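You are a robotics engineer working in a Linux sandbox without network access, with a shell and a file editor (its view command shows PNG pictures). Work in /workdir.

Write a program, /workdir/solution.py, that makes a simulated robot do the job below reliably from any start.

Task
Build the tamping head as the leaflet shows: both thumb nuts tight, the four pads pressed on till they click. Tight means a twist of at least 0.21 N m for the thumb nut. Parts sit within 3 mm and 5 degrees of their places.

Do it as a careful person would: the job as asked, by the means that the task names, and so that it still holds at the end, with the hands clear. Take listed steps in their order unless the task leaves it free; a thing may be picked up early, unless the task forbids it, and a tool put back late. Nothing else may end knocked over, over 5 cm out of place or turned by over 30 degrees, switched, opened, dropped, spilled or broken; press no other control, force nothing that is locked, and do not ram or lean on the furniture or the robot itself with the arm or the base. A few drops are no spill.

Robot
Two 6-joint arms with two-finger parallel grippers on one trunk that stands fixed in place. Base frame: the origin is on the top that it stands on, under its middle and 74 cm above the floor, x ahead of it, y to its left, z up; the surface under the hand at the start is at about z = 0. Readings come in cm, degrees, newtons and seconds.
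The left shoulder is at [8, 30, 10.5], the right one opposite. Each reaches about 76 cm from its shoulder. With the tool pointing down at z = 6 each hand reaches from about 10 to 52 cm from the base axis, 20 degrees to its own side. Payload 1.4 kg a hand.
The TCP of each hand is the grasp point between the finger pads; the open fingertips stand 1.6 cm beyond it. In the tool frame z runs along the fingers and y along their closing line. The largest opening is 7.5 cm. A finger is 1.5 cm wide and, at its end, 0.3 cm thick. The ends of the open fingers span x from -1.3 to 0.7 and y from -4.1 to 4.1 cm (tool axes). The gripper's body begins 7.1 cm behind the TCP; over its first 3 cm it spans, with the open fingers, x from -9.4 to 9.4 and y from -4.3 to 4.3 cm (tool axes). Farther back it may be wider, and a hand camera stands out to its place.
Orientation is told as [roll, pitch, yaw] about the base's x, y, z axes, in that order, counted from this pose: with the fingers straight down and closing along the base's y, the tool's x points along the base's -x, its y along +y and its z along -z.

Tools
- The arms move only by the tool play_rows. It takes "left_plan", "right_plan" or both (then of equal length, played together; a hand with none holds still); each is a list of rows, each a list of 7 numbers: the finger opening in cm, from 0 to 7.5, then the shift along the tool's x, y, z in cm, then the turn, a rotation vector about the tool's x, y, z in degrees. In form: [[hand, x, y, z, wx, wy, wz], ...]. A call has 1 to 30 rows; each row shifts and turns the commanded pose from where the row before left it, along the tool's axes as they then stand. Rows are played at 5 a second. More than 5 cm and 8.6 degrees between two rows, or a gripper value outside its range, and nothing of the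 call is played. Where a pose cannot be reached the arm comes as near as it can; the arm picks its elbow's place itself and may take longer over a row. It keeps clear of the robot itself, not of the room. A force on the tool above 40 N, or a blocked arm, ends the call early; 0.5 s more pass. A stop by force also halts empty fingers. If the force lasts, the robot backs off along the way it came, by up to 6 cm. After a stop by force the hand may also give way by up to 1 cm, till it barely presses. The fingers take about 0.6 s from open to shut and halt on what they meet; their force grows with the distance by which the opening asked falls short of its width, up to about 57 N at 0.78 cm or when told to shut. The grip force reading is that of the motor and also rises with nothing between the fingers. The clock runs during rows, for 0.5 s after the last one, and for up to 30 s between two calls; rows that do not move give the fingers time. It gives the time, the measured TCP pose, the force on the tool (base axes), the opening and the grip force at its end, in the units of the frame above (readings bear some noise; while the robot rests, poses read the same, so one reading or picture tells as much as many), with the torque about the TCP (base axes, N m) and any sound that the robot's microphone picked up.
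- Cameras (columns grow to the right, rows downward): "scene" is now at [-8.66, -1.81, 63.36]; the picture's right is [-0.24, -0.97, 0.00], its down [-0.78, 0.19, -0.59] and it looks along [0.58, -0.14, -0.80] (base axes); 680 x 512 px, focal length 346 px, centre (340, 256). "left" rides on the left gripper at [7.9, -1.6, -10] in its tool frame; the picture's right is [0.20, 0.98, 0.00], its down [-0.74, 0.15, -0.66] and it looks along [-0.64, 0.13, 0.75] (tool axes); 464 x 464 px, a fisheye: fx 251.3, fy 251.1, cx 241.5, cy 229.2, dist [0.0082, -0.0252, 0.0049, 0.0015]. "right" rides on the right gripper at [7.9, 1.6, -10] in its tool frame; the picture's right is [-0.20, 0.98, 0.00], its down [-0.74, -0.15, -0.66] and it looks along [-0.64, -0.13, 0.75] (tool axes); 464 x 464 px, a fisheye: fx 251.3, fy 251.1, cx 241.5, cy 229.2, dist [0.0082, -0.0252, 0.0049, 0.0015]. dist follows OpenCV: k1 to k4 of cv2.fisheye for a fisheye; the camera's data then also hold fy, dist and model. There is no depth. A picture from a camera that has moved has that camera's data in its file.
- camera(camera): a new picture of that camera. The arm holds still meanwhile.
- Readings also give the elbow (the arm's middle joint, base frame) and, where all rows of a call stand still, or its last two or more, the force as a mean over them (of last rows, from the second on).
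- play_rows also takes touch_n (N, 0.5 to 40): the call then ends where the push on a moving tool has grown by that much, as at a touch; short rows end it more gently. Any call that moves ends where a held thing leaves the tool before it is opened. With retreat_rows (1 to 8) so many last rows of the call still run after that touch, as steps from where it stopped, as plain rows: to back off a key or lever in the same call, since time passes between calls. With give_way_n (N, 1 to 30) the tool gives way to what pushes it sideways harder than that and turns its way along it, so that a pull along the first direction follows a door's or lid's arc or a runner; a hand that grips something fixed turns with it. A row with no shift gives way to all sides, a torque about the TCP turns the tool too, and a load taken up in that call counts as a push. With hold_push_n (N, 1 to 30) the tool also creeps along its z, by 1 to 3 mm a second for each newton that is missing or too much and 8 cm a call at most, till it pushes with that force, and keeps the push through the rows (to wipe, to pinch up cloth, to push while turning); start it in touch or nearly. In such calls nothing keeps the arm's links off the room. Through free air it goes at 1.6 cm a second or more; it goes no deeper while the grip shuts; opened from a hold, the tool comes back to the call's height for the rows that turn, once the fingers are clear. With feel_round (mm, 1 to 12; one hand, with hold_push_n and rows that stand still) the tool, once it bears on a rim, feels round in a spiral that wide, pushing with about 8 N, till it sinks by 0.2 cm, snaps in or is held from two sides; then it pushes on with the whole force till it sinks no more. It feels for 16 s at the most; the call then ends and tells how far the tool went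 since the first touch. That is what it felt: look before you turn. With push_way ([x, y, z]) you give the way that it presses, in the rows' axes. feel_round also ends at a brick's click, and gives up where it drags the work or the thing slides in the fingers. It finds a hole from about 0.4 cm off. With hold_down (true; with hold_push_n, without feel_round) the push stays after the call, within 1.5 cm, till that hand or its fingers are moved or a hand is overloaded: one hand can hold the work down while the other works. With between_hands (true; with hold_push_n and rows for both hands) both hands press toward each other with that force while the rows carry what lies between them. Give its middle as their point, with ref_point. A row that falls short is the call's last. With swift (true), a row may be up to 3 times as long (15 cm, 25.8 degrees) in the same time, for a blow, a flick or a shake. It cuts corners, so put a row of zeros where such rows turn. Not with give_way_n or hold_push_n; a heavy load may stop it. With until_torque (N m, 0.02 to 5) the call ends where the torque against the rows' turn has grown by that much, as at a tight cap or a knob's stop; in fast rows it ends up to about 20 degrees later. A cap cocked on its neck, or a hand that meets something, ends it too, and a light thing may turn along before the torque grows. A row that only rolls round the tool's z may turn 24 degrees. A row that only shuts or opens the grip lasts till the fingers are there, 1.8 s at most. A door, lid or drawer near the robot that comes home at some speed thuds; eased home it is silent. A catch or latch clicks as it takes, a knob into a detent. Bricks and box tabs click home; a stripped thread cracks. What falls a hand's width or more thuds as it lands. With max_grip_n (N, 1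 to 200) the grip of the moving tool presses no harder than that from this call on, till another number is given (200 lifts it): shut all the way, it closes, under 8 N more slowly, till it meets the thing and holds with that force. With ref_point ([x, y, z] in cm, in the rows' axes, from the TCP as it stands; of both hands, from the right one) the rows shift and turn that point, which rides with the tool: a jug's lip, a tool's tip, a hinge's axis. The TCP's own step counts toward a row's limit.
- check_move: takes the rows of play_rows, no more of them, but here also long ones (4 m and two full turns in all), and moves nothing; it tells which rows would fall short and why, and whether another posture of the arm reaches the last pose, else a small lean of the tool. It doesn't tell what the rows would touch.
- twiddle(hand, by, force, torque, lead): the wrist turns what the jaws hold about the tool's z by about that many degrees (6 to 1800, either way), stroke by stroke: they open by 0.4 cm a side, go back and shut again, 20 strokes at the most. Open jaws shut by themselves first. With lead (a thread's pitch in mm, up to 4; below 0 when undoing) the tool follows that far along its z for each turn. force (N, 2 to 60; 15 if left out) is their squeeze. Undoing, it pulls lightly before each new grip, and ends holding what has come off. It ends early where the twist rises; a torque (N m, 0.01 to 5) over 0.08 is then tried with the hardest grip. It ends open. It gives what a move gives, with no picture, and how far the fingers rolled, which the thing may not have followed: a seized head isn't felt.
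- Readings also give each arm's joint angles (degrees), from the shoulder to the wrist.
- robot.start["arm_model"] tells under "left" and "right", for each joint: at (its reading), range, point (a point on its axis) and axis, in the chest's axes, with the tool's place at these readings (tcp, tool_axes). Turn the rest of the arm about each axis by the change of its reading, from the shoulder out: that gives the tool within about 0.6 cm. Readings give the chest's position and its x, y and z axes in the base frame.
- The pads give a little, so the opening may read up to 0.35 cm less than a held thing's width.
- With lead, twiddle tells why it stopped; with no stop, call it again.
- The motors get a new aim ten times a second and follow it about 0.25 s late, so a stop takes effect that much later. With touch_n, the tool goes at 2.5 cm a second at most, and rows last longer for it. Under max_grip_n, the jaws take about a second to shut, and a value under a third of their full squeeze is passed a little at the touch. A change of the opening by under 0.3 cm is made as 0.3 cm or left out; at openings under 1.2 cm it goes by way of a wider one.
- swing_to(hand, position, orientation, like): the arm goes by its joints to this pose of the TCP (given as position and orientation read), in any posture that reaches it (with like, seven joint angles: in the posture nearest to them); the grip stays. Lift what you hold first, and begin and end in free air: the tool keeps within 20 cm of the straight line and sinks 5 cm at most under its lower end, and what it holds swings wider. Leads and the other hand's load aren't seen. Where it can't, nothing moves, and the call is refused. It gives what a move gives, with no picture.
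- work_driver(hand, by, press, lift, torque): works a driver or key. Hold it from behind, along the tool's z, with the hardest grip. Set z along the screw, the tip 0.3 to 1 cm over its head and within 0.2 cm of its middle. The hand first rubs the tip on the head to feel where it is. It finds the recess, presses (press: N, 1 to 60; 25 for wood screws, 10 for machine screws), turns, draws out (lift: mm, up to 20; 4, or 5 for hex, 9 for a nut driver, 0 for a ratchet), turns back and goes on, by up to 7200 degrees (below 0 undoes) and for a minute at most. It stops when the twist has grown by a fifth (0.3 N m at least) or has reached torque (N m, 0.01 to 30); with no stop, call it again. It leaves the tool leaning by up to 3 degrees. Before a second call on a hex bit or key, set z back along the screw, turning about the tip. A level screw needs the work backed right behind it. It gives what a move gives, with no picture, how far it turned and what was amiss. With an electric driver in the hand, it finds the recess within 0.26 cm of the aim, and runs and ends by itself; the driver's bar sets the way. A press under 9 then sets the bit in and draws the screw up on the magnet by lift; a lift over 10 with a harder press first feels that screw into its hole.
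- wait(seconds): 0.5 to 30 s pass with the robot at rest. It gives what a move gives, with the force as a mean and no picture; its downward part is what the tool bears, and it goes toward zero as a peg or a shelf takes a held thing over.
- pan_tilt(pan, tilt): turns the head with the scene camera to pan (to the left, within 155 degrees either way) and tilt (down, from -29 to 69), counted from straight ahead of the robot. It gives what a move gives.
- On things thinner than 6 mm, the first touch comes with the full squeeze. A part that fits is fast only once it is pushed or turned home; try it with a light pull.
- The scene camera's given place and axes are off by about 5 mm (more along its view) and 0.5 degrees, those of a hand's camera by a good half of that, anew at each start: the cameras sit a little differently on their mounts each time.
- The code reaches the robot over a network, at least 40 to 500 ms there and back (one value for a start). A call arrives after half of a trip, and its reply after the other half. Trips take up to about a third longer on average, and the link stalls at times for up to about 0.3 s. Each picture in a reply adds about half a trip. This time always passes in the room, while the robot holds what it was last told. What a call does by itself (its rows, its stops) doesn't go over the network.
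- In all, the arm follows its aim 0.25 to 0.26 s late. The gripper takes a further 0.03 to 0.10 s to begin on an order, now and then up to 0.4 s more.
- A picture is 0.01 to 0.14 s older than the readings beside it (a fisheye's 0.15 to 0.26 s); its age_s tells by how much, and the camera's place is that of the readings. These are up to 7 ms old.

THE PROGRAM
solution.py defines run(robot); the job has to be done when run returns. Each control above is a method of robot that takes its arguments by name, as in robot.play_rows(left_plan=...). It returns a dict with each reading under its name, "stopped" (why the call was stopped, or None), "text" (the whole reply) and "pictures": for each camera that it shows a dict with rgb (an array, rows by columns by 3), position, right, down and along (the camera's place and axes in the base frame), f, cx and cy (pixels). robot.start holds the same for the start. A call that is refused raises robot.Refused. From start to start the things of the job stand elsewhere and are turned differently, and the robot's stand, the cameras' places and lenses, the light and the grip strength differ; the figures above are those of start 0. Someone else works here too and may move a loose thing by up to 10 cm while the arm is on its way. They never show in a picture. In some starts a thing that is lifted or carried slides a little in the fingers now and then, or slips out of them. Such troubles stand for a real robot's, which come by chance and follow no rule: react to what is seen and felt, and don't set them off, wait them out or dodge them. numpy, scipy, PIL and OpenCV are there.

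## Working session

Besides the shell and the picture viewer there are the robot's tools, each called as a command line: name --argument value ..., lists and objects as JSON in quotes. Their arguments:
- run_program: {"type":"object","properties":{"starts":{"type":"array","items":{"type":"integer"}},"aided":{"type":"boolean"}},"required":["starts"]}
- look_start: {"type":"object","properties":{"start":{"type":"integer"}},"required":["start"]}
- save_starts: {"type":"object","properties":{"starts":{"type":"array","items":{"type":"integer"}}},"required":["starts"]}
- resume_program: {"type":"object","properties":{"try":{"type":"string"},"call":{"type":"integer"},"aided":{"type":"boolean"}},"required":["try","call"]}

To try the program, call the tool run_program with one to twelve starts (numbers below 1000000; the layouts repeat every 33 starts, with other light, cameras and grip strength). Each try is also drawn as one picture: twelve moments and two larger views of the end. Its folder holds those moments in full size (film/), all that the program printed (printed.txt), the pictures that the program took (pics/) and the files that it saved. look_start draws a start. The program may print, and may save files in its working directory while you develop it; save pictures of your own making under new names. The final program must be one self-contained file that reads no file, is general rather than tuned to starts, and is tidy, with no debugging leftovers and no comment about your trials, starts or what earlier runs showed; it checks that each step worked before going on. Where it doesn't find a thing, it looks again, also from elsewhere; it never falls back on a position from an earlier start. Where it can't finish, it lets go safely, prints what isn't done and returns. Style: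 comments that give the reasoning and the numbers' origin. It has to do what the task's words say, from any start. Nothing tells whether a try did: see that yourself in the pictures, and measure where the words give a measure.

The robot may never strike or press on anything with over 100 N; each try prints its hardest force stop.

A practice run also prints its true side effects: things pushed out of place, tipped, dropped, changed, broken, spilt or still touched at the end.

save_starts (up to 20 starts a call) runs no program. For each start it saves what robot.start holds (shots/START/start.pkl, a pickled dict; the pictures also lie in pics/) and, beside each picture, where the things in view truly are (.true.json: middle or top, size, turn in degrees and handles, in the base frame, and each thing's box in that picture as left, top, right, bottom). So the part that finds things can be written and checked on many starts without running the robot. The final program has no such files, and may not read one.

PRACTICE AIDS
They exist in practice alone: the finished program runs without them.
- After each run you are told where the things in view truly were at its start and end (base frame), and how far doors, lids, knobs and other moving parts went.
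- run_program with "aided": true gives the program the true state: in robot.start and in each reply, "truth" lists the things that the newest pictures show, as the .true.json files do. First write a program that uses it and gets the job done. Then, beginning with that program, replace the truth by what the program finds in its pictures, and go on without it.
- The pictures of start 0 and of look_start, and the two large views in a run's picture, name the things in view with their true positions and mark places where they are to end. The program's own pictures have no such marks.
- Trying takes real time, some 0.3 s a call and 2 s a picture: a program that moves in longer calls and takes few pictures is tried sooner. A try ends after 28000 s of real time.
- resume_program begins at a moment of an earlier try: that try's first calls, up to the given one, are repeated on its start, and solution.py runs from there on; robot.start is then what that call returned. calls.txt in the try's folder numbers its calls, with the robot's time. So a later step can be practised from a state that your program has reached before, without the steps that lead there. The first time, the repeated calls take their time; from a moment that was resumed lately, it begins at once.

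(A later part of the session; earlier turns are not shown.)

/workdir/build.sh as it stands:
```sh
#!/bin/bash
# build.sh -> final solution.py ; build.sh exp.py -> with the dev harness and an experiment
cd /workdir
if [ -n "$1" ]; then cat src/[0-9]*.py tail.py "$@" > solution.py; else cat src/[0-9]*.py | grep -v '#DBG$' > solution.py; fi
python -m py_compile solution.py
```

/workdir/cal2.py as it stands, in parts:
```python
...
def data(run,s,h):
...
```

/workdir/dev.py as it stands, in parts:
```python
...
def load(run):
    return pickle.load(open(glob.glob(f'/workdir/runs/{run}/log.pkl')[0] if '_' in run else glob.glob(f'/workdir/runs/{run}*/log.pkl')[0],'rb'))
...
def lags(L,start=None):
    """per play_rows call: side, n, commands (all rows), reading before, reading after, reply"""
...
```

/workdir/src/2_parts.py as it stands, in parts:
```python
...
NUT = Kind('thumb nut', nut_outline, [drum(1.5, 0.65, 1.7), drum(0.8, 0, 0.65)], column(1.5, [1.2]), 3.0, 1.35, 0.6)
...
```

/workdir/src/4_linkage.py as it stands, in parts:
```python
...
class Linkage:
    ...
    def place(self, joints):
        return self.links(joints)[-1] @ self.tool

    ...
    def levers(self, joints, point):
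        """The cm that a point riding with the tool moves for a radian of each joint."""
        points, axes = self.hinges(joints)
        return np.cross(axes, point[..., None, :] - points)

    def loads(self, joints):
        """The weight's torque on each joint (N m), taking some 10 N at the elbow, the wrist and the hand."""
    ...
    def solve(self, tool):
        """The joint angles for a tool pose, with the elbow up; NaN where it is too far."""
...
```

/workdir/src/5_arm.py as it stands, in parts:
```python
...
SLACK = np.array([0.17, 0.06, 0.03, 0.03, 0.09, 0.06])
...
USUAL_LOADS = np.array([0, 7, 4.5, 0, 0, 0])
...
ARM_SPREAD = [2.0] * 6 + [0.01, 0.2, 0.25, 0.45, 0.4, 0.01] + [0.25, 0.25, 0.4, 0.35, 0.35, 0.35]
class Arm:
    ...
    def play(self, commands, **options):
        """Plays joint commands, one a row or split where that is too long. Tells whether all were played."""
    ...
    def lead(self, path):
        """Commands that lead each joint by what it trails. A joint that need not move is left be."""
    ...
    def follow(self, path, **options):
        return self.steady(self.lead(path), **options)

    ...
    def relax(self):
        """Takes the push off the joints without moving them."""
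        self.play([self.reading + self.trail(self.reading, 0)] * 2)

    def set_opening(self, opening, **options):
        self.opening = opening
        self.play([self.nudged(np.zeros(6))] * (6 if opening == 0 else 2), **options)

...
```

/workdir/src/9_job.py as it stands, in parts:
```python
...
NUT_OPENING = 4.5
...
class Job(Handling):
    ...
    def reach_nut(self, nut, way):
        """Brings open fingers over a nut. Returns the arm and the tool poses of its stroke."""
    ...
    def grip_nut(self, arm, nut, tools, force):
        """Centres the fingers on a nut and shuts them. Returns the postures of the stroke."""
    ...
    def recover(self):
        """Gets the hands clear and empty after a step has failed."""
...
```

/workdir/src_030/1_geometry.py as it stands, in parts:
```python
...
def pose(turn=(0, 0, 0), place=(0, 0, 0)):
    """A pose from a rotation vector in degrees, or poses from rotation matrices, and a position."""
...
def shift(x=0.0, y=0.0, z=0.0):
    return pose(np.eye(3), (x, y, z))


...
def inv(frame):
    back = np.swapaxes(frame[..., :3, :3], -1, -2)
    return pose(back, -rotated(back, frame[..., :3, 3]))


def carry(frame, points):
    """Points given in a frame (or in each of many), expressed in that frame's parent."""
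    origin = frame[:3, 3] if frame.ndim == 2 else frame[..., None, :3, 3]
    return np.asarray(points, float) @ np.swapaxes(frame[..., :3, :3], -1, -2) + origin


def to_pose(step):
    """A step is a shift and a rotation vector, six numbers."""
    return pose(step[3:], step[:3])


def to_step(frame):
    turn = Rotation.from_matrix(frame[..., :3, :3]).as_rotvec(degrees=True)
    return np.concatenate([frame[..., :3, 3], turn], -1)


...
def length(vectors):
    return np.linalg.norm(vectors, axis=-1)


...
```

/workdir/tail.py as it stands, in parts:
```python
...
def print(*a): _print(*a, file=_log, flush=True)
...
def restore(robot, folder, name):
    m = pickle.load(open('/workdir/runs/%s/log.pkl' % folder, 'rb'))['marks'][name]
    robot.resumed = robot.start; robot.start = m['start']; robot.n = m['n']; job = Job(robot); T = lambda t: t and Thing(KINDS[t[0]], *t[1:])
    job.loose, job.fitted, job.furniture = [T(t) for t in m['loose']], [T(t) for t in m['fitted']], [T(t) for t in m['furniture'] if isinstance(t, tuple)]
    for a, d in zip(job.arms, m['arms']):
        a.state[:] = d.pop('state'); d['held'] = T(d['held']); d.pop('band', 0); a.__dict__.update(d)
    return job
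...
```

```bash
cd /workdir && cat dev.py | head -80; cat > cal3.py <<'EOF'
from cal2 import *
def fit3(arm,rows,S):
    Q,P,O,F,ism=[np.array([r[i] for r in rows]) for i in range(5)];K=arm.linkage;ld=K.loads(Q)-USUAL_LOADS
    sp=np.r_[S,.04,.04,.3]+1e-5;q0=arm.reading;t0=K.place(q0)[:3,3];J=np.radians(K.levers(q0,t0))
    def raw(x):
        x=x*sp;B=shift(*(t0-x[:6]@J))@to_pose(x[18:24])@shift(*-t0)
        cam=B@K.place(Q+x[:6]+x[6:12]*ld-SLACK*P)@arm.stated_mount@to_pose(x[12:18])
        F2=np.where(ism[:,None,None],F@pose((0,0,x[26]),(x[24],x[25],0)),F)
        e=to_step(inv(F2)@cam@O);e[:,3:]*=ism[:,None];return e
    f=lambda x:np.r_[(raw(x)/np.where(ism[:,None],(.08,.08,.08,.6,.25,.25),(.15,.15,.15,1,1,1))).ravel(),x]
    r=least_squares(f,np.zeros(len(sp)),loss='soft_l1');e=raw(r.x)
    return r.x*sp,np.sqrt((e[ism==1]**2).mean(0)),np.sqrt((e[ism==0,:3]**2).mean(0)),r.cost
if __name__=='__main__':
  S=[.8,.8,.8,3,3,3]+ARM_SPREAD[6:]+[.4,.4,.4,.5,.5,0]
  A=[]
  for s in (0,1,2,5,7,10,13,15,17,22,24,28):
   for h in ('left','right'):
    arm,rows,a=data('032',s,h)
    if len(rows)<10: continue
    x,em,ep,c=fit3(arm,rows,S);A.append(x)
    print(s,h[0],len(rows),'%4.0f'%c,x[:6].round(1),'base',x[18:23].round(1),'em',em[:3],'ep',ep,arm.linkage.points[0].round(2))
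  A=np.array(A);print(A.mean(0));print(A.std(0))
EOF
OMP_NUM_THREADS=1 python cal3.py
```

```text
import glob,pickle,json,time
for _f in sorted(glob.glob('/workdir/src/[0-9]*.py')): exec(compile(open(_f).read(),_f,'exec'))
from PIL import Image
np.set_printoptions(precision=2,suppress=True,linewidth=170)
def save(a,f): Image.fromarray(np.clip(a,0,255).astype(np.uint8)).save(f)
def crop(v,items,size=300,span=None,dots=True):
    """items: list of (frame,outline); zoomed crop with the samples drawn"""
    D=[(v.visible(f,o),*v.drawn(f,v.visible(f,o))) for f,o in items];P=np.vstack([d[1] for d in D])
    if not len(P): return np.zeros((size,size,3),np.uint8)
    c=(P.min(0)+P.max(0))/2;span=span or (P.max(0)-P.min(0)).max()*1.25+8;k=size/span
    A=np.array([[k,0,size/2-k*c[0]],[0,k,size/2-k*c[1]]]);im=np.clip(cv2.warpAffine(v.image,A,(size,size),flags=cv2.INTER_CUBIC),0,255).astype(np.uint8)
    for e,p,n in D:
        if not len(e) or not dots: continue
        f,st=v.edges_near(p,n,e[:,9:],2);ok=(st>1)&(abs(((f-p)*n).sum(1))<1)
        for q,o in zip(p,ok): cv2.circle(im,tuple(np.int32((q@A[:,:2].T+A[:,2])*16)),16,(0,255,0) if o else (255,0,0),-1,cv2.LINE_AA,4)
    return im
def sheet(ims,cols,f='v/a.png'):
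    ims=list(ims)+[ims[0]*0]*(-len(ims)%cols);save(np.vstack([np.hstack(ims[i:i+cols]) for i in range(0,len(ims),cols)]),f)
KN={'cylinder barrel':BARREL,'piston rod':ROD,'tamping pad':PAD,'thumb nut':NUT,'guide plate':PLATE,'air manifold':MANIFOLD}

def truth(s):
    T={}
    for c in('scene','left','right'):
        for t in json.load(open(f'/workdir/shots/{s}/pics/000_{c}.true.json'))['things']:
            if t['name'] in KN: T[tuple(t['centre'])]=Thing(KN[t['name']],pose((0,0,t['yaw']),(*t['centre'][:2],0)))
    return list(T.values())
def load(run):
    return pickle.load(open(glob.glob(f'/workdir/runs/{run}/log.pkl')[0] if '_' in run else glob.glob(f'/workdir/runs/{run}*/log.pkl')[0],'rb'))
def asview(r,k=-1):
    v=View(r['pic']);f=r['fits'][k] if r['fits'] else None
    v.frame=f['camera'] if f else r['tool']@r['mount']
    if f: v.blockers=[Solid(*b) for b in f['blockers']]
    return v
def show(r,ks=None,size=300,span=None,dots=True):
    """a recorded view with its recorded fits; ks: which fits to zoom on (None: whole picture)"""
    im=View(r['pic']).image;F=r['fits'] if ks is None else [r['fits'][k] for k in ks]
    P=np.vstack([f['px'] for f in F]+[np.zeros((0,2))])
    if ks is None or not len(P): c=np.array([232,232.]);span=464
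    else: c=(P.min(0)+P.max(0))/2;span=span or (P.max(0)-P.min(0)).max()*1.3+10
    k=size/span;A=np.array([[k,0,size/2-k*c[0]],[0,k,size/2-k*c[1]]]);im=np.clip(cv2.warpAffine(im,A,(size,size),flags=cv2.INTER_CUBIC),0,255).astype(np.uint8)
    for f in F if dots else []:
        for q,o in zip(f['px'],f['ok']): cv2.circle(im,tuple(np.int32((q@A[:,:2].T+A[:,2])*16)),14,(0,255,0) if o else (255,0,0),-1,cv2.LINE_AA,4)
    cv2.putText(im,str(r['n']),(2,12),0,.4,(255,255,0));return im
def lags(L,start=None):
    """per play_rows call: side, n, commands (all rows), reading before, reading after, reply"""
    start=start or list(L['marks'].values())[0]['start'];out=[];K={h:Linkage(start,h) for h in('left','right')};C={};Q={}
    rd=lambda r,h:pose(Rotation.from_euler('xyz',r[h+'_orientation'],degrees=True).as_matrix()@DOWN,r[h+'_position'])
    for n,k,kw,r in L['calls']:
        if k=='swing_to': h=kw['hand'];C[h]=pose(Rotation.from_euler('xyz',kw['orientation'],degrees=True).as_matrix()@DOWN,kw['position']);Q[h]=K[h].solve(rd(r,h))
        if k=='play_rows':
            h='left' if 'left_plan' in kw else 'right';cs=[]
            if h not in C: continue
            for row in kw[h+'_plan']: C[h]=C[h]@to_pose(np.array(row[1:]));cs.append(C[h])
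            q=K[h].solve(rd(r,h));out.append(dict(h=h,n=n,c=K[h].solve(np.array(cs)),q0=Q[h],q=q,r=r,K=K[h]));Q[h]=q
            if 'now the measured' in r['text']: C[h]=rd(r,h)
    return out
def plot(x,y,c=None,ylim=None,title='',size=(230,260),xlim=None):
    W,H=size;im=np.full((H,W,3),255,np.uint8);x=np.asarray(x,float);y=np.asarray(y,float);xl=xlim or (x.min(),x.max()+1e-6);yl=ylim or (y.min(),y.max()+1e-6)
    fx=lambda a:int(8+(a-xl[0])/(xl[1]-xl[0])*(W-16));fy=lambda a:int(H-14-(a-yl[0])/(yl[1]-yl[0])*(H-28))
    for g in np.arange(np.ceil(yl[0]*2),yl[1]*2+.01)/2 if yl[1]-yl[0]<6 else np.linspace(*yl,5): cv2.line(im,(0,fy(g)),(W,fy(g)),(150,)*3 if g==0 else (225,)*3)
    for i in range(len(x)): cv2.circle(im,(fx(x[i]),fy(y[i])),2,c[i] if c else (0,0,0),-1)
    cv2.putText(im,f'{title} y{yl[0]:.1f}..{yl[1]:.1f}',(2,11),0,.38,(0,0,0));cv2.putText(im,f'x {xl[0]:.2f}..{xl[1]:.2f}',(2,H-3),0,.38,(0,0,0));im[:,-1]=0;return im
def lagrows(L,start,m=None):
    """(side,n,joint,direction,lag,load) for joints that ended a call moving"""
    K={h:Linkage(start,h) for h in('left','right')};out=[]
    rd=lambda r,h:pose(Rotation.from_euler('xyz',r[h+'_orientation'],degrees=True).as_matrix()@DOWN,r[h+'_position'])
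    C={h:K[h].place(a['command']) for h,a in zip(('left','right'),m['arms'])} if m else {};Q={h:a['reading'] for h,a in zip(('left','right'),m['arms'])} if m else {}
    for n,k,kw,r in L['calls']:
        if k=='swing_to': h=kw['hand'];C[h]=pose(Rotation.from_euler('xyz',kw['orientation'],degrees=True).as_matrix()@DOWN,kw['position']);Q[h]=K[h].solve(rd(r,h))
        if k!='play_rows': continue
        h='left' if 'left_plan' in kw else 'right'
        if h not in C: continue
        cs=[C[h]]
        for row in kw[h+'_plan']: C[h]=C[h]@to_pose(np.array(row[1:]));cs.append(C[h])
        cs=K[h].solve(np.array(cs));q=K[h].solve(rd(r,h))
        if 'now the measured' in r['text']: C[h]=rd(r,h)
        elif 'out of reach' not in r['text']:
            for j in range(6):
                d=np.diff(cs[:,j]);d=d[:-4] if j==1 and len(d)>4 else d;d=d[abs(d)>.02]
                if len(d) and abs(q[j]-Q[h][j])>.5 and (np.sign(d[-3:])==np.sign(q[j]-Q[h][j])).all(): out.append((h=='right',n,j,np.sign(d[-1]),cs[-1,j]-q[j],K[h].loads(q)[j],abs(d[-1]),len(cs)-1))
0 l 28   50 [ 0.  -0.4 -0.1  0.9  0.2 -1.9] base [-0.1 -0.1 -0.1  0.4  0.2] em [0.07 0.1  0.1 ] ep [0.03 0.03 0.09] [ 6.01 29.99  6.41]
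0 r 56   36 [-0.1 -0.1  0.4  1.2 -0.9  4.5] base [-0.1  0.  -0.  -0.2 -0.2] em [0.04 0.07 0.06] ep [0.06 0.06 0.08] [  6.01 -30.01   6.41]
1 r 68   83 [-0.   0.4  0.7  3.1 -0.  -3.2] base [-0.2 -0.1 -0.   0.1 -0.6] em [0.07 0.11 0.08] ep [0.09 0.1  0.11] [  5.99 -29.98   6.42]
2 l 12   13 [-0.2  0.9 -0.3 -2.4 -0.6  0.1] base [ 0.1 -0.1  0.1  0.2 -0.2] em [0.05 0.04 0.07] ep [0.1  0.1  0.15] [ 5.99 29.98  6.41]
2 r 54   44 [-0.2  0.7  0.1 -1.8 -0.8 -2.4] base [-0.  -0.1 -0.   0.1 -0.9] em [0.06 0.07 0.04] ep [0.06 0.06 0.07] [  5.99 -30.02   6.41]
5 l 31   27 [ 0.1 -0.2  0.3 -2.8  0.3 -0.9] base [ 0.  -0.1 -0.2  0.4 -0.3] em [0.06 0.06 0.05] ep [0.06 0.05 0.12] [ 6.   29.99  6.41]
5 r 51   35 [ 0.3  0.   0.2  0.4  1.3 -3.1] base [-0.1 -0.1 -0.   0.1 -0.1] em [0.06 0.05 0.05] ep [0.06 0.09 0.08] [  6.   -30.01   6.41]
7 l 16   17 [-0.3  0.4 -0.2  2.  -0.7  3.5] base [-0.1 -0.1  0.1  0.2 -0.4] em [0.08 0.07 0.06] ep [0.04 0.04 0.13] [ 6.01 30.    6.4 ]
7 r 53   43 [0.3 0.6 0.4 0.1 1.1 2.4] base [-0.   0.  -0.1 -0.  -0.6] em [0.06 0.06 0.06] ep [0.05 0.07 0.1 ] [  6.01 -30.     6.4 ]
10 l 34   28 [-0.4  0.2 -0.4 -1.2 -0.9  1.6] base [ 0.  -0.1 -0.   0.  -0.2] em [0.06 0.07 0.06] ep [0.06 0.07 0.08] [ 5.99 30.    6.42]
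10 r 43   56 [-0.3  0.4  0.4  1.2 -0.7  3.6] base [ 0.1 -0.1  0.  -0.1 -0.4] em [0.09 0.1  0.09] ep [0.06 0.05 0.06] [  5.99 -30.     6.42]
13 l 20   12 [-0.1  0.7 -0.4 -1.4 -0.7  0.7] base [-0.  -0.1 -0.2  0.2 -0. ] em [0.05 0.04 0.06] ep [0.04 0.07 0.08] [ 6.   29.99  6.42]
15 l 13   12 [-0.2  0.4  0.7 -1.5 -1.   1.6] base [ 0.  -0.  -0.1  0.1 -0.4] em [0.04 0.07 0.06] ep [0.03 0.05 0.05] [ 6.   30.    6.41]
17 l 10   10 [-0.   0.2  0.4  4.2  0.7 -0.7] base [-0.2  0.3  0.  -0.  -0.4] em [0.05 0.06 0.06] ep [0.09 0.02 0.06] [ 5.99 30.    6.42]
17 r 11   12 [-0.1  0.4  0.4  0.1 -1.5 -1.8] base [ 0.1  0.1 -0.1 -0.2 -0.3] em [0.08 0.07 0.04] ep [0.06 0.08 0.1 ] [  5.99 -30.     6.42]
22 r 58   46 [-0.4  0.6  0.8  0.3 -1.9  1.1] base [ 0.  -0.1 -0.1 -0.2 -0.4] em [0.05 0.05 0.05] ep [0.08 0.13 0.11] [  5.99 -29.99   6.4 ]
24 l 53   59 [ 0.6  0.2  0.6 -1.5  2.  -3.9] base [-0.1  0.1 -0.3  0.1 -0.2] em [0.07 0.07 0.08] ep [0.09 0.08 0.08] [ 5.99 30.    6.39]
24 r 17   13 [ 0.3 -0.4 -0.1 -2.8  1.8 -3.5] base [-0.1 -0.1 -0.2  0.  -0.1] em [0.02 0.06 0.06] ep [0.11 0.07 0.06] [  5.99 -30.     6.39]
28 r 67   73 [ 0.6  0.2 -0.2  4.1  1.3 -2.1] base [ 0.1 -0.1  0.1  0.1 -0. ] em [0.06 0.08 0.07] ep [0.13 0.08 0.14] [  6.   -30.02   6.43]
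[-0.01  0.28  0.2   0.12 -0.05 -0.24  0.    0.02  0.06  0.02  0.06  0.    0.01  0.07 -0.05 -0.02 -0.04 -0.05 -0.02 -0.03 -0.05  0.07 -0.29  0.    0.    0.    0.03]
[0.29 0.35 0.37 2.11 1.11 2.54 0.   0.02 0.19 0.16 0.22 0.   0.12 0.16 0.32 0.14 0.14 0.12 0.08 0.11 0.1  0.18 0.24 0.   0.01 0.02 0.22]
```

```bash
cd /workdir; cat nl.sh
```

```text
#!/bin/bash
# compact nut log: nl.sh run from to
sed -n "/$2/,/$3/p" runs/$1/log.txt | sed 's/[][,]/ /g' | awk '/^    roll/{printf " (%s|%s,%s,%s|%s)",$3,$4,$5,$6,$12;next} /^  grip/{printf "\n g%s z%s:",$2,$5;next} /inspect/{printf " I<%s %s %s|%s>",$3,$4,$5,$9;next} /^Trying|^MARK trouble/{next} {printf "\n%s",substr($0,1,60)}'; echo
```

```bash
cd /workdir && ./nl.sh 032_start2 'MARK rundown' 'ZZZ' | cut -c1-330 | head -40; echo; ./nl.sh 032_start7 'MARK rundown' 'MARK tight' | cut -c1-330 | head -40
```

```text
MARK rundown call 520
stroke right 30 136 10.6 I<-0.08 -0.07 -0.01|1.00>
 g30 z-0.04: (2.83|0.15,0.04,0.04|0.09) (2.83|0.19,0.,0.07|0.07) (2.83|0.18,-0.02,0.05|0.08) (2.83|0.19,-0.05,0.08|0.11) (2.83|0.17,-0.06,0.11|0.06)
 g30 z-0.19: (2.88|-0.05,0.04,-0.14|0.07) (2.88|-0.04,0.02,-0.14|0.08) (2.88|-0.02,-0.03,-0.14|0.09) (2.88|-0.04,-0.06,-0.13|0.08) (2.88|-0.03,-0.07,-0.06|0.09)
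 g30 z-0.22: (2.8|-0.08,0.04,-0.19|0.08) (2.8|-0.04,0.01,-0.22|0.03) (2.8|0.,-0.03,-0.2|0.11) (2.8|0.,-0.06,-0.19|0.11) (2.8|-0.05,-0.05,-0.13|0.13)
 g30 z-0.2: (2.88|-0.01,0.07,-0.15|0.23) (2.85|-0.32,-0.,0.03|0.42) (2.85|-0.44,0.02,0.08|0.41)
 g38 z-0.02: (2.8|-0.46,0.06,0.22|0.33) (2.77|-0.79,0.02,0.36|0.28)
 g46 z-0.06: (2.88|-0.16,0.06,0.2|0.44) I<-0.11 -0.08 0.06|0.98> I<0. -0.05 0.07|0.84>
stroke right 30 136 10.6 I<-0.05 -0.09 -0.11|0.95>
 g45 z-0.13: (2.8|0.,0.01,-0.09|-0.12)
 g45 z-0.01: (2.85|0.14,-0.04,-0.06|-0.11) I<-0.09 -0.01 0.07|0.96> I<0.01 0. 0.03|0.97>
stroke right 0 216 21.3 I<0.03 -0.05 -0.01|1.00>
 g30 z-0.04: (2.88|-0.11,-0.03,0.01|0.07) (2.88|-0.06,0.05,0.02|0.05) (2.88|-0.02,0.11,0.03|0.08) (2.88|0.02,0.07,0.08|0.08) (2.88|0.11,0.04,0.07|0.06) (2.88|0.12,-0.02,0.11|0.06) (2.88|0.11,-0.07,0.09|0.08)
 g30 z-0.03: (2.85|-0.21,-0.02,0.|0.07) (2.85|-0.15,0.03,0.01|0.11) (2.85|-0.13,0.06,0.02|0.08) (2.85|-0.03,0.07,0.06|0.07) (2.85|0.03,0.04,0.08|0.11) (2.85|0.01,-0.03,0.06|0.07) (2.85|0.04,-0.06,0.07|0.06)
 g30 z0.11: (2.83|-0.31,-0.02,0.15|0.16) (2.83|-0.33,0.03,0.15|0.21) (2.83|-0.22,0.05,0.19|0.35) (2.8|-0.22,0.04,0.17|0.39)
 g38 z0.1: (2.83|-0.3,-0.02,0.14|0.11) (2.8|-0.32,0.03,0.16|0.26) (2.8|-0.24,0.06,0.15|0.36)
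 g46 z0.04: (2.8|0.66,-0.03,0.04|0.26) (2.8|0.73,0.04,0.02|0.31)
 g54 z-0.02: (2.8|0.56,-0.03,-0.12|0.23) (2.73|1.35,-0.03,-0.13|0.42) (0.0|2.19,-0.45,-0.54|-0.08)
TROUBLE the fingers slipped off a thumb nut 651 roll(arm  nu
stroke right 0 216 20.5 I<0.02 -0.04 0.06|0.93>
 g30 z-0.13: (2.83|-0.4,-0.01,-0.07|0.11) (2.8|-0.35,0.01,-0.05|0.22) (2.8|-0.34,0.06,-0.06|0.33) (2.8|-0.27,0.05,-0.02|0.41)
 g38 z0.1: (2.8|-0.38,-0.03,0.01|0.16) (2.8|-0.34,0.02,0.05|0.25) (2.8|-0.25,0.07,0.06|0.33) (2.8|-0.26,0.04,0.05|0.41)
 g46 z-0.01: (2.8|-0.35,-0.05,-0.|0.19) (2.8|-0.38,0.02,0.|0.31) (2.8|-0.29,0.07,0.02|0.39)
 g54 z0.04: (2.8|-0.36,-0.01,0.04|0.18) (2.8|-0.37,0.02,0.03|0.29) (2.77|-0.37,0.05,0.05|0.4)
 g57 z0.03: (2.8|0.55,-0.01,0.02|0.22) (2.8|0.71,0.04,-0.01|0.34) (2.77|0.81,0.06,-0.02|0.31)
 g57 z0.05: (2.8|0.64,-0.03,0.03|0.34) (2.77|0.71,0.04,0.02|0.4)
 g57 z0.04: (2.8|-0.32,-0.03,0.08|0.19) (2.8|-0.4,0.03,0.06|0.32) (2.8|-0.29,0.04,0.07|0.42)
 g57 z-0.05: (2.8|0.58,-0.01,-0.08|0.28) (2.8|0.75,-0.01,-0.1|0.29)
 g57 z-0.03: (2.8|0.51,-0.01,-0.07|0.32) (2.8|0.74,0.02,-0.06|0.33)
 g57 z0.02: (2.8|0.55,-0.03,-0.04|0.19) (2.8|0.75,0.,-0.03|0.33) (2.75|1.51,0.02,-0.07|0.53) I<0.02 0.07 0.24|0.96> I<0.02 -0.03 0.02|0.92>
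stroke right 30 136 10.6 I<-0.06 -0.09 0.02|1.00>
 g30 z-0.06: (2.8|0.03,-0.03,-0.03|0.08) (2.8|0.01,-0.09,-0.01|0.09) (2.8|-0.,-0.1,0.02|0.17) (2.8|-0.06,-0.07,0.03|0.54) I<-0.02 -0.05 -0.07|0.96> I<0.01 0.04 0.04|0.99>
stroke right 0 216 20.5 I<0.03 -0.07 -0.09|0.93>
 g30 z-0.06: (2.83|0.49,-0.05,-0.03|0.15) (2.75|1.19,0.03,-0.07|0.35) (0.0|1.98,-0.38,-0.62|0.03)
TROUBLE the fingers slipped off a thumb nut 758 roll(arm  nu
stroke right 0 216 19.7 I<0.03 -0.05 -0.|0.98>
 g30 z-0.03: (2.83|0.49,-0.04,-0.01|0.2) (2.75|1.23,0.04,-0.08|0.34) (0.0|1.98,-0.39,-0.59|0.0)
TROUBLE the fingers slipped off a thumb nut 771 roll(arm  nu
stroke right 0 216 19.0 I<0.01 -0.06 0.04|0.96>


MARK rundown call 510
stroke right 20 144 12.0 I<-0.1 -0.08 0.01|1.00>
 g30 z-0.01: (2.85|-0.12,-0.07,-0.02|0.09) (2.85|-0.13,-0.1,-0.|0.1) (2.85|-0.17,-0.1,0.06|0.08) (2.85|-0.25,-0.09,0.1|0.07) (2.85|-0.25,-0.09,0.11|0.09)
 g30 z0.04: (2.89|0.12,-0.09,0.09|0.09) (2.89|0.06,-0.12,0.09|0.08) (2.89|0.04,-0.08,0.14|0.16) (2.89|-0.02,-0.09,0.19|0.1) (2.89|-0.03,-0.07,0.22|0.25)
 g30 z-0.02: (2.85|-0.32,-0.05,0.27|0.59) I<-0.13 -0. 0.05|1.00> I<0.14 0.01 0.05|0.99>
stroke right 20 144 12.0 I<-0.08 0. -0.08|1.00>
 g45 z-0.06: (2.81|0.2,0.01,-0.13|-0.08)
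 g45 z-0.18: (2.85|0.05,-0.07,-0.24|-0.05) I<-0.04 0.04 -0.02|1.00> I<0.1 0.06 0.13|0.88>
stroke right 0 216 21.4 I<-0.04 -0.03 0.08|1.00>
 g30 z-0.05: (2.81|-0.08,0.02,-0.02|0.07) (2.81|-0.03,0.08,0.01|0.05) (2.81|0.04,0.09,0.03|0.08) (2.81|0.05,0.09,0.|0.08) (2.81|0.08,0.07,0.02|0.1) (2.81|0.11,0.03,0.04|0.06) (2.81|0.11,-0.02,0.04|0.12)
 g30 z0.08: (2.85|0.18,0.01,0.1|0.09) (2.85|0.24,0.06,0.1|0.11) (2.81|0.33,0.07,0.13|0.36) (2.85|-0.11,0.07,0.12|0.22) (2.81|-0.22,0.07,0.11|0.14) (2.81|-0.24,0.05,0.1|0.22) (2.85|-0.04,-0.,0.11|0.27)
 g38 z0.13: (2.89|-0.19,0.04,0.11|0.4) (2.85|-0.16,0.06,0.11|0.37)
 g46 z0.01: (2.85|-0.3,0.01,-0.03|0.51) I<-0.01 0.01 0.09|0.96> I<0.06 0. 0.02|0.97>
stroke right 20 144 12.0 I<-0.09 -0.1 0.|0.96>
 g30 z0.06: (2.85|-0.07,-0.12,0.03|0.16) (2.85|-0.11,-0.18,0.05|0.23) (2.85|-0.17,-0.15,0.12|0.27) (2.85|-0.22,-0.1,0.18|0.33)
 g38 z0.04: (2.81|-0.21,-0.14,0.15|0.47) I<-0.1 0.05 0.07|0.95> I<0.16 0. -0.04|0.94>
stroke right 0 216 21.4 I<-0.02 -0.01 0.02|1.00>
 g30 z-0.09: (2.89|-0.39,-0.02,-0.04|0.38) (2.89|-0.21,0.03,-0.06|0.33)
 g38 z0.06: (2.89|0.26,-0.05,-0.|0.44) I<0.01 0.01 0.01|0.96> I<0.09 -0.02 -0.02|0.97>
MARK tight call 639
```

```bash
cd /workdir && sed -n '/MARK trouble651/,/MARK trouble758/p' runs/032_start2/log.txt | cut -c1-150 | sed -n '1,48p'; python - <<'EOF'
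from dev import *
L=load('032_start2')
for d in lags(L):
    if 655<d['n']<675: print(d['n'],len(d['c']),d['q'].round(0),(d['c'][-1]-d['q']).round(2),d['r']['right_gripper_force'],d['r']['right_finger_gap'],d['r']['time'])
EOF
```

```text
MARK trouble651 call 651
Trying again, as the fingers slipped off a thumb nut.
stroke right 0 216 20.5
  inspect True [ 0.02 -0.04  0.06 -0.26  0.26 -0.  ] 0.93 52
  grip 30 [-0.09 -0.05 -0.13] 2.83 661
    roll 4 2.83 [-0.4  -0.01 -0.07 -0.37 -0.83 -1.43] [-0.08, 0.06, 0.11] [-3.4, -0.2, -0.1] 1.55
    roll 4 2.8 [-0.35  0.01 -0.05  0.04 -0.52 -1.92] [0.05, 0.12, 0.22] [-3.9, -0.6, -0.6] 1.78
    roll 4 2.8 [-0.34  0.06 -0.06 -0.13 -0.62 -2.23] [0.05, 0.1, 0.33] [-3.7, -0.7, 0.5] 2.21
    roll 4 2.8 [-0.27  0.05 -0.02 -0.13 -0.39 -2.83] [0.15, 0.01, 0.41] [4.8, 1.2, 0.8] 2.93
  grip 38 [-0.08  0.09  0.1 ] 2.83 669
    roll 4 2.8 [-0.38 -0.03  0.01 -0.18 -0.73 -1.13] [-0.05, 0.13, 0.16] [-3.0, -0.4, -1.3] 1.22
    roll 4 2.8 [-0.34  0.02  0.05 -0.16 -0.44 -1.72] [0.03, 0.17, 0.25] [-3.0, -0.8, 0.3] 1.69
    roll 4 2.8 [-0.25  0.07  0.06 -0.43 -0.05 -2.32] [0.08, 0.05, 0.33] [-3.1, -0.2, -1.5] 2.46
    roll 4 2.8 [-0.26  0.04  0.05  0.06 -0.18 -2.63] [0.13, 0.06, 0.41] [4.2, 1.5, -0.2] 2.7
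  grip 46 [-0.12  0.03 -0.01] 2.8 677
    roll 4 2.8 [-0.35 -0.05 -0.   -0.28 -0.22 -1.91] [-0.09, 0.08, 0.19] [-4.2, 0.3, -0.5] 1.71
    roll 4 2.8 [-0.38  0.02  0.   -0.24 -0.63 -2.22] [0.08, 0.17, 0.31] [-3.4, -0.6, -0.3] 2.18
    roll 4 2.8 [-0.29  0.07  0.02 -0.21 -0.45 -2.93] [0.09, 0.13, 0.39] [-2.9, -0.4, -1.2] 2.82
  grip 54 [-0.06  0.09  0.04] 2.8 684
    roll 4 2.8 [-0.36 -0.01  0.04 -0.29 -0.13 -2.01] [-0.06, 0.05, 0.18] [-4.8, 0.8, 0.0] 1.67
    roll 4 2.8 [-0.37  0.02  0.03 -0.46 -0.41 -2.22] [0.06, 0.05, 0.29] [-4.9, -0.6, 1.0] 2.24
    roll 4 2.77 [-0.37  0.05  0.05 -0.5  -0.86 -2.83] [0.09, 0.09, 0.4] [-3.0, -0.4, -0.1] 2.99
  grip 57 [0.07 0.02 0.03] 2.83 691
    roll 4 2.8 [ 0.55 -0.01  0.02 -0.24  1.94 -1.75] [0.03, 0.28, 0.22] [-4.0, -3.5, 0.1] 2.1
    roll 4 2.8 [ 0.71  0.04 -0.01 -0.64  2.08 -2.26] [0.03, 0.13, 0.34] [-3.7, -3.1, -0.3] 2.78
    roll 4 2.77 [ 0.81  0.06 -0.02 -0.78  2.01 -2.6 ] [0.08, 0.03, 0.31] [-5.3, -2.1, 0.2] 3.04
  grip 57 [ 0.06 -0.    0.05] 2.83 698
    roll 4 2.8 [ 0.64 -0.03  0.03 -0.34  1.64 -1.49] [0.04, 0.21, 0.34] [-4.1, -2.8, -1.9] 2.34
    roll 4 2.77 [ 0.71  0.04  0.02 -0.73  2.09 -2.56] [0.04, 0.17, 0.4] [-3.4, -2.7, -0.6] 3.09
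  grip 57 [-0.1  -0.03  0.04] 2.8 704
    roll 4 2.8 [-0.32 -0.03  0.08 -0.28 -0.22 -1.91] [-0.09, 0.05, 0.19] [-4.8, 0.0, -1.7] 1.75
    roll 4 2.8 [-0.4   0.03  0.06 -0.31 -0.86 -2.23] [0.11, -0.05, 0.32] [-5.5, -0.7, -1.1] 2.28
    roll 4 2.8 [-0.29  0.04  0.07 -0.7  -0.46 -2.83] [0.08, 0.03, 0.42] [-2.4, 0.7, -3.5] 3.12
  grip 57 [ 0.04 -0.08 -0.05] 2.83 711
    roll 4 2.8 [ 0.58 -0.01 -0.08 -0.04  1.75 -1.66] [-0.04, 0.31, 0.28] [-2.7, -2.3, -1.7] 2.16
    roll 4 2.8 [ 0.75 -0.01 -0.1  -0.63  1.58 -2.08] [0.05, 0.19, 0.29] [-4.1, -2.1, -0.1] 2.99
  grip 57 [ 0.04 -0.11 -0.03] 2.83 717
    roll 4 2.8 [ 0.51 -0.01 -0.07 -0.43  1.64 -1.85] [-0.06, 0.06, 0.32] [-4.7, -2.1, 0.0] 2.37
    roll 4 2.8 [ 0.74  0.02 -0.06 -0.63  1.78 -2.27] [0.06, 0.17, 0.33] [-3.7, -4.0, -0.2] 2.99
  grip 57 [-0.01 -0.05  0.02] 2.83 723
    roll 4 2.8 [ 0.55 -0.03 -0.04 -0.13  1.75 -1.96] [0.03, 0.24, 0.19] [-2.6, -2.4, -0.4] 2.41
    roll 4 2.8 [ 0.75  0.   -0.03 -0.73  1.88 -2.23] [0.05, 0.1, 0.33] [-3.5, -3.0, -0.4] 3.02
    roll 4 2.75 [ 1.51  0.02 -0.07 -0.66  3.71 -3.49] [0.08, -0.02, 0.53] [-6.4, -2.5, -1.6] 3.78
  inspect True [ 0.02  0.07  0.24 -0.3  -0.75  0.  ] 0.96 54
  inspect True [ 0.02 -0.03  0.02  0.4  -0.29  0.21] 0.92 59
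stroke right 30 136 10.6
  inspect True [-0.06 -0.09  0.02  0.43 -0.57  0.  ] 1.00 56
  grip 30 [-0.   -0.06 -0.06] 2.8 739
656 19 [ 30. -16. 119.  79.  90. -91.] [ 0.8  -0.38  0.38 -0.11 -0.05  0.47] 0.1 4.5 1458.8
659 6 [ 31. -18. 122.  76.  91. -90.] [ 0.41 -0.86  0.87 -0.52  0.51  0.36] 0.2 4.5 1461.7
660 9 [ 31. -15. 122.  76.  91. -90.] [ 0.2   0.79 -0.16 -0.07  0.41  0.12] 0.0 4.5 1464.2
661 6 [ 31. -15. 122.  76.  91. -90.] [ 0.21  0.05 -0.33  0.13  0.41  0.13] 29.3 2.83 1466.0
662 7 [ 29. -10. 118.  74.  90. -61.] [-0.57  0.64 -0.87 -0.54  0.19  1.56] 29.1 2.83 1468.1
663 6 [ 26.  -7. 115.  73.  90. -33.] [-0.83  0.81 -1.06 -0.08  0.8   1.78] 28.2 2.8 1469.9
664 6 [ 21.  -5. 113.  73.  90.  -6.] [-0.72  0.75 -0.96  0.04  0.73  2.21] 28.5 2.8 1471.8
665 7 [ 15.  -5. 114.  73.  90.  20.] [-0.6  -1.25  1.08  1.05  0.47  2.93] 28.6 2.8 1473.8
666 2 [ 15.  -5. 114.  73.  90.  20.] [-0.19  0.04 -0.37  0.39 -0.09  0.18] 28.4 2.8 1474.9
667 2 [ 15.  -5. 114.  73.  90.  20.] [-0.16 -0.06 -0.29  0.19 -0.08  0.01] 0.0 4.5 1475.9
668 22 [ 31. -15. 122.  75.  90. -90.] [ 0.41 -0.95  0.63  0.52  0.03 -0.59] 0.0 4.5 1481.0
669 6 [ 31. -16. 122.  75.  90. -90.] [ 0.39  0.17 -0.31  0.39  0.02 -0.21] 29.5 2.83 1482.8
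670 7 [ 29. -10. 118.  74.  90. -60.] [-0.6   0.69 -1.11 -0.22  0.6   1.22] 28.1 2.8 1484.8
671 6 [ 26.  -7. 115.  73.  90. -33.] [-0.72  0.65 -1.16 -0.01  0.91  1.7 ] 28.4 2.8 1486.7
672 6 [ 20.  -5. 113.  73.  90.  -7.] [-0.57  0.36 -0.96  0.92  0.95  2.46] 29.2 2.8 1488.5
673 6 [ 15.  -5. 114.  73.  91.  20.] [-0.63 -1.57  1.05  0.94  0.35  2.7 ] 27.8 2.8 1490.4
674 2 [ 15.  -5. 114.  73.  90.  20.] [ 0.05 -0.12 -0.3   0.33  0.04  0.22] 28.8 2.8 1491.4
```

```bash
cd /workdir && cp -r src src_032 && cat > e7.py <<'EOF'
def main(robot):
    job=restore(robot,'032_start2','trouble651')
    for a in job.arms: a.reply=robot.resumed
    job.recover()
    nuts=[t for t in job.fitted if t.kind is NUT];nut=nuts[0]
    arm,tools=job.reach_nut(nut,1)
    P=carry(arm.manifold,nut.place)
    def tell(tag):
        r=arm.reply;q=robot._r.camera(camera=arm.side);robot.n+=1
        T=q['truth'];T=T['things'] if isinstance(T,dict) else T
        N=[t for t in T if t['name']=='thumb nut' and length((np.array(t['centre'])-P)[:2])<3]
        M=[t for t in T if t['name']=='air manifold']
        if tag=='first': print(N,M)
        print(tag,'tq',r['right_wrist_torque'][2],q['right_wrist_torque'][2],'lag %.2f'%(arm.command-arm.reading)[5],'q6 %.0f'%arm.reading[5],'x %.2f'%(inv(arm.tool)@np.r_[P,1])[0],arm.gap,[(t['yaw'],t['centre'][2]) for t in N],[t['yaw'] for t in M])
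    tell('first')
    for g in (30,45,57):
        path=job.grip_nut(arm,nut,tools,g);tell('grip')
        for f in range(1,14,4):
            c=arm.lead(path[f:f+4]);arm.play(c+c[-1:]*2);tell(' roll')
            if arm.gap<2: return
        arm.relax();tell(' relax');arm.set_opening(NUT_OPENING);tell(' open')
        arm.follow(arm.linkage.solve(arm.manifold@nut.frame@tools[16::-1]));tell(' back')
EOF
./build.sh e7.py
```

```text
(no output)
```

resume_program --try "032_start2" --call 651 --aided true

```text
start 2: the program ran to its end; ended at 1462 s after 9 calls; force stops 0; side effects: none; picture: runs/033_start2/film.png
truly, at the start (base frame, cm): air manifold middle [33.4, -12.6, 5.0], turned -129.0 degrees; cylinder barrel middle [56.3, 19.4, 2.5], turned 37.0 degrees; piston rod middle [26.1, 18.8, 3.8], turned -126.0 degrees; cylinder barrel middle [22.5, 10.4, 2.5], turned 4.0 degrees; piston rod middle [33.2, 13.6, 3.8], turned 34.0 degrees; cylinder barrel middle [15.7, 13.3, 2.5], turned -171.0 degrees; piston rod middle [57.7, 3.1, 3.8], turned 26.0 degrees; cylinder barrel middle [48.0, 7.6, 2.5], turned -49.0 degrees; piston rod middle [34.5, 31.3, 3.8], turned -8.0 degrees; guide plate middle [12.8, -7.2, 0.6], turned 95.0 degrees; tamping pad middle [30.6, -35.7, 1.3], turned -81.0 degrees; tamping pad middle [41.6, -54.1, 1.3], turned 54.0 degrees; tamping pad middle [20.8, -38.8, 1.3], turned 0.0 degrees; tamping pad middle [23.7, -53.3, 1.3], turned 45.0 degrees; thumb nut middle [37.0, -35.0, 0.9], turned -9.0 degrees; thumb nut middle [35.0, -44.1, 0.9], turned 142.0 degrees
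truly, at the end (base frame, cm): air manifold middle [33.4, -12.6, 5.0], turned -129.0 degrees; cylinder barrel middle [27.7, -19.6, 4.9], turned -62.0 degrees; piston rod middle [35.3, -10.3, 6.8], turned -164.0 degrees; cylinder barrel middle [31.5, -14.9, 4.9], turned -33.0 degrees; piston rod middle [31.4, -14.9, 6.8], turned 6.0 degrees; cylinder barrel middle [35.3, -10.3, 4.9], turned 145.0 degrees; piston rod middle [27.6, -19.6, 6.8], turned 1.0 degrees; cylinder barrel middle [39.1, -5.7, 4.9], turned -54.0 degrees; piston rod middle [39.1, -5.7, 6.8], turned -57.0 degrees; guide plate middle [33.4, -12.6, 8.0], turned 51.0 degrees; tamping pad middle [30.6, -35.7, 1.3], turned -81.0 degrees; tamping pad middle [20.8, -38.8, 1.3], turned 0.0 degrees; thumb nut middle [24.7, -23.2, 9.5], turned 16.0 degrees; thumb nut middle [42.1, -2.0, 9.5], turned -60.0 degrees; leaflet middle [59.8, -22.7, 13.3], turned -92.0 degrees; piston holder middle [41.0, 17.0, 0.8], turned -90.0 degrees
KeyError('right_wrist_torque') last [] troubles 0 real 12
```

```bash
cd /workdir && sed -i "s/,q\['right_wrist_torque'\]\[2\]//" e7.py && ./build.sh e7.py && cat runs/033_start2/log.txt | head -20
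```

```text
stroke right 0 216 21.3
  inspect True [ 0.01 -0.05  0.08 -0.47  0.06 -0.  ] 0.91 51
[{'name': 'thumb nut', 'centre': [24.7, -23.2, 9.5], 'size': [3.0, 3.0, 1.7], 'yaw': 16.0, 'tilt': 0, 'foot_top_z': [8.6, 10.3]}] [{'name': 'air manifold', 'centre': [33.4, -12.6, 5.0], 'size': [31.0, 6.8, 9.9], 'yaw': -129.0, 'tilt': 0, 'foot_top_z': [0.0, 9.9]}]
Traceback (most recent call last):
  File "solution.py", line 2086, in run
    try: main(robot)
         ~~~~^^^^^^^
  File "solution.py", line 2104, in main
    tell('first')
    ~~~~^^^^^^^^^
  File "solution.py", line 2103, in tell
    print(tag,'tq',r['right_wrist_torque'][2],q['right_wrist_torque'][2],'lag %.2f'%(arm.command-arm.reading)[5],'q6 %.0f'%arm.reading[5],'x %.2f'%(inv(arm.tool)@np.r_[P,1])[0],arm.gap,[(t['yaw'],t['centre'][2]) for t in N],[t['yaw'] for t in M])
                                              ~^^^^^^^^^^^^^^^^^^^^^^
KeyError: 'right_wrist_torque'
```

resume_program --try "032_start2" --call 651 --aided true

```text
start 2: the program ran to its end; ended at 1510 s after 50 calls; force stops 0; side effects: none; picture: runs/034_start2/film.png
truly, at the start (base frame, cm): air manifold middle [33.4, -12.6, 5.0], turned -129.0 degrees; cylinder barrel middle [56.3, 19.4, 2.5], turned 37.0 degrees; piston rod middle [26.1, 18.8, 3.8], turned -126.0 degrees; cylinder barrel middle [22.5, 10.4, 2.5], turned 4.0 degrees; piston rod middle [33.2, 13.6, 3.8], turned 34.0 degrees; cylinder barrel middle [15.7, 13.3, 2.5], turned -171.0 degrees; piston rod middle [57.7, 3.1, 3.8], turned 26.0 degrees; cylinder barrel middle [48.0, 7.6, 2.5], turned -49.0 degrees; piston rod middle [34.5, 31.3, 3.8], turned -8.0 degrees; guide plate middle [12.8, -7.2, 0.6], turned 95.0 degrees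; tamping pad middle [30.6, -35.7, 1.3], turned -81.0 degrees; tamping pad middle [41.6, -54.1, 1.3], turned 54.0 degrees; tamping pad middle [20.8, -38.8, 1.3], turned 0.0 degrees; tamping pad middle [23.7, -53.3, 1.3], turned 45.0 degrees; thumb nut middle [37.0, -35.0, 0.9], turned -9.0 degrees; thumb nut middle [35.0, -44.1, 0.9], turned 142.0 degrees
truly, at the end (base frame, cm): air manifold middle [33.4, -12.6, 5.0], turned -129.0 degrees; cylinder barrel middle [27.7, -19.6, 4.9], turned -62.0 degrees; piston rod middle [35.3, -10.3, 6.8], turned -164.0 degrees; cylinder barrel middle [31.5, -14.9, 4.9], turned -33.0 degrees; piston rod middle [31.4, -14.9, 6.8], turned 6.0 degrees; cylinder barrel middle [35.3, -10.3, 4.9], turned 145.0 degrees; piston rod middle [27.6, -19.6, 6.8], turned 1.0 degrees; cylinder barrel middle [39.1, -5.7, 4.9], turned -54.0 degrees; piston rod middle [39.0, -5.7, 6.8], turned -57.0 degrees; guide plate middle [33.4, -12.6, 8.0], turned 51.0 degrees; tamping pad middle [30.6, -35.7, 1.3], turned -81.0 degrees; tamping pad middle [41.6, -54.1, 1.3], turned 54.0 degrees; tamping pad middle [20.8, -38.8, 1.3], turned 0.0 degrees; tamping pad middle [23.7, -53.3, 1.3], turned 45.0 degrees; thumb nut middle [24.7, -23.2, 9.5], turned 19.0 degrees; thumb nut middle [42.1, -2.0, 9.5], turned -60.0 degrees
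ok last [] troubles 0 real 158
```

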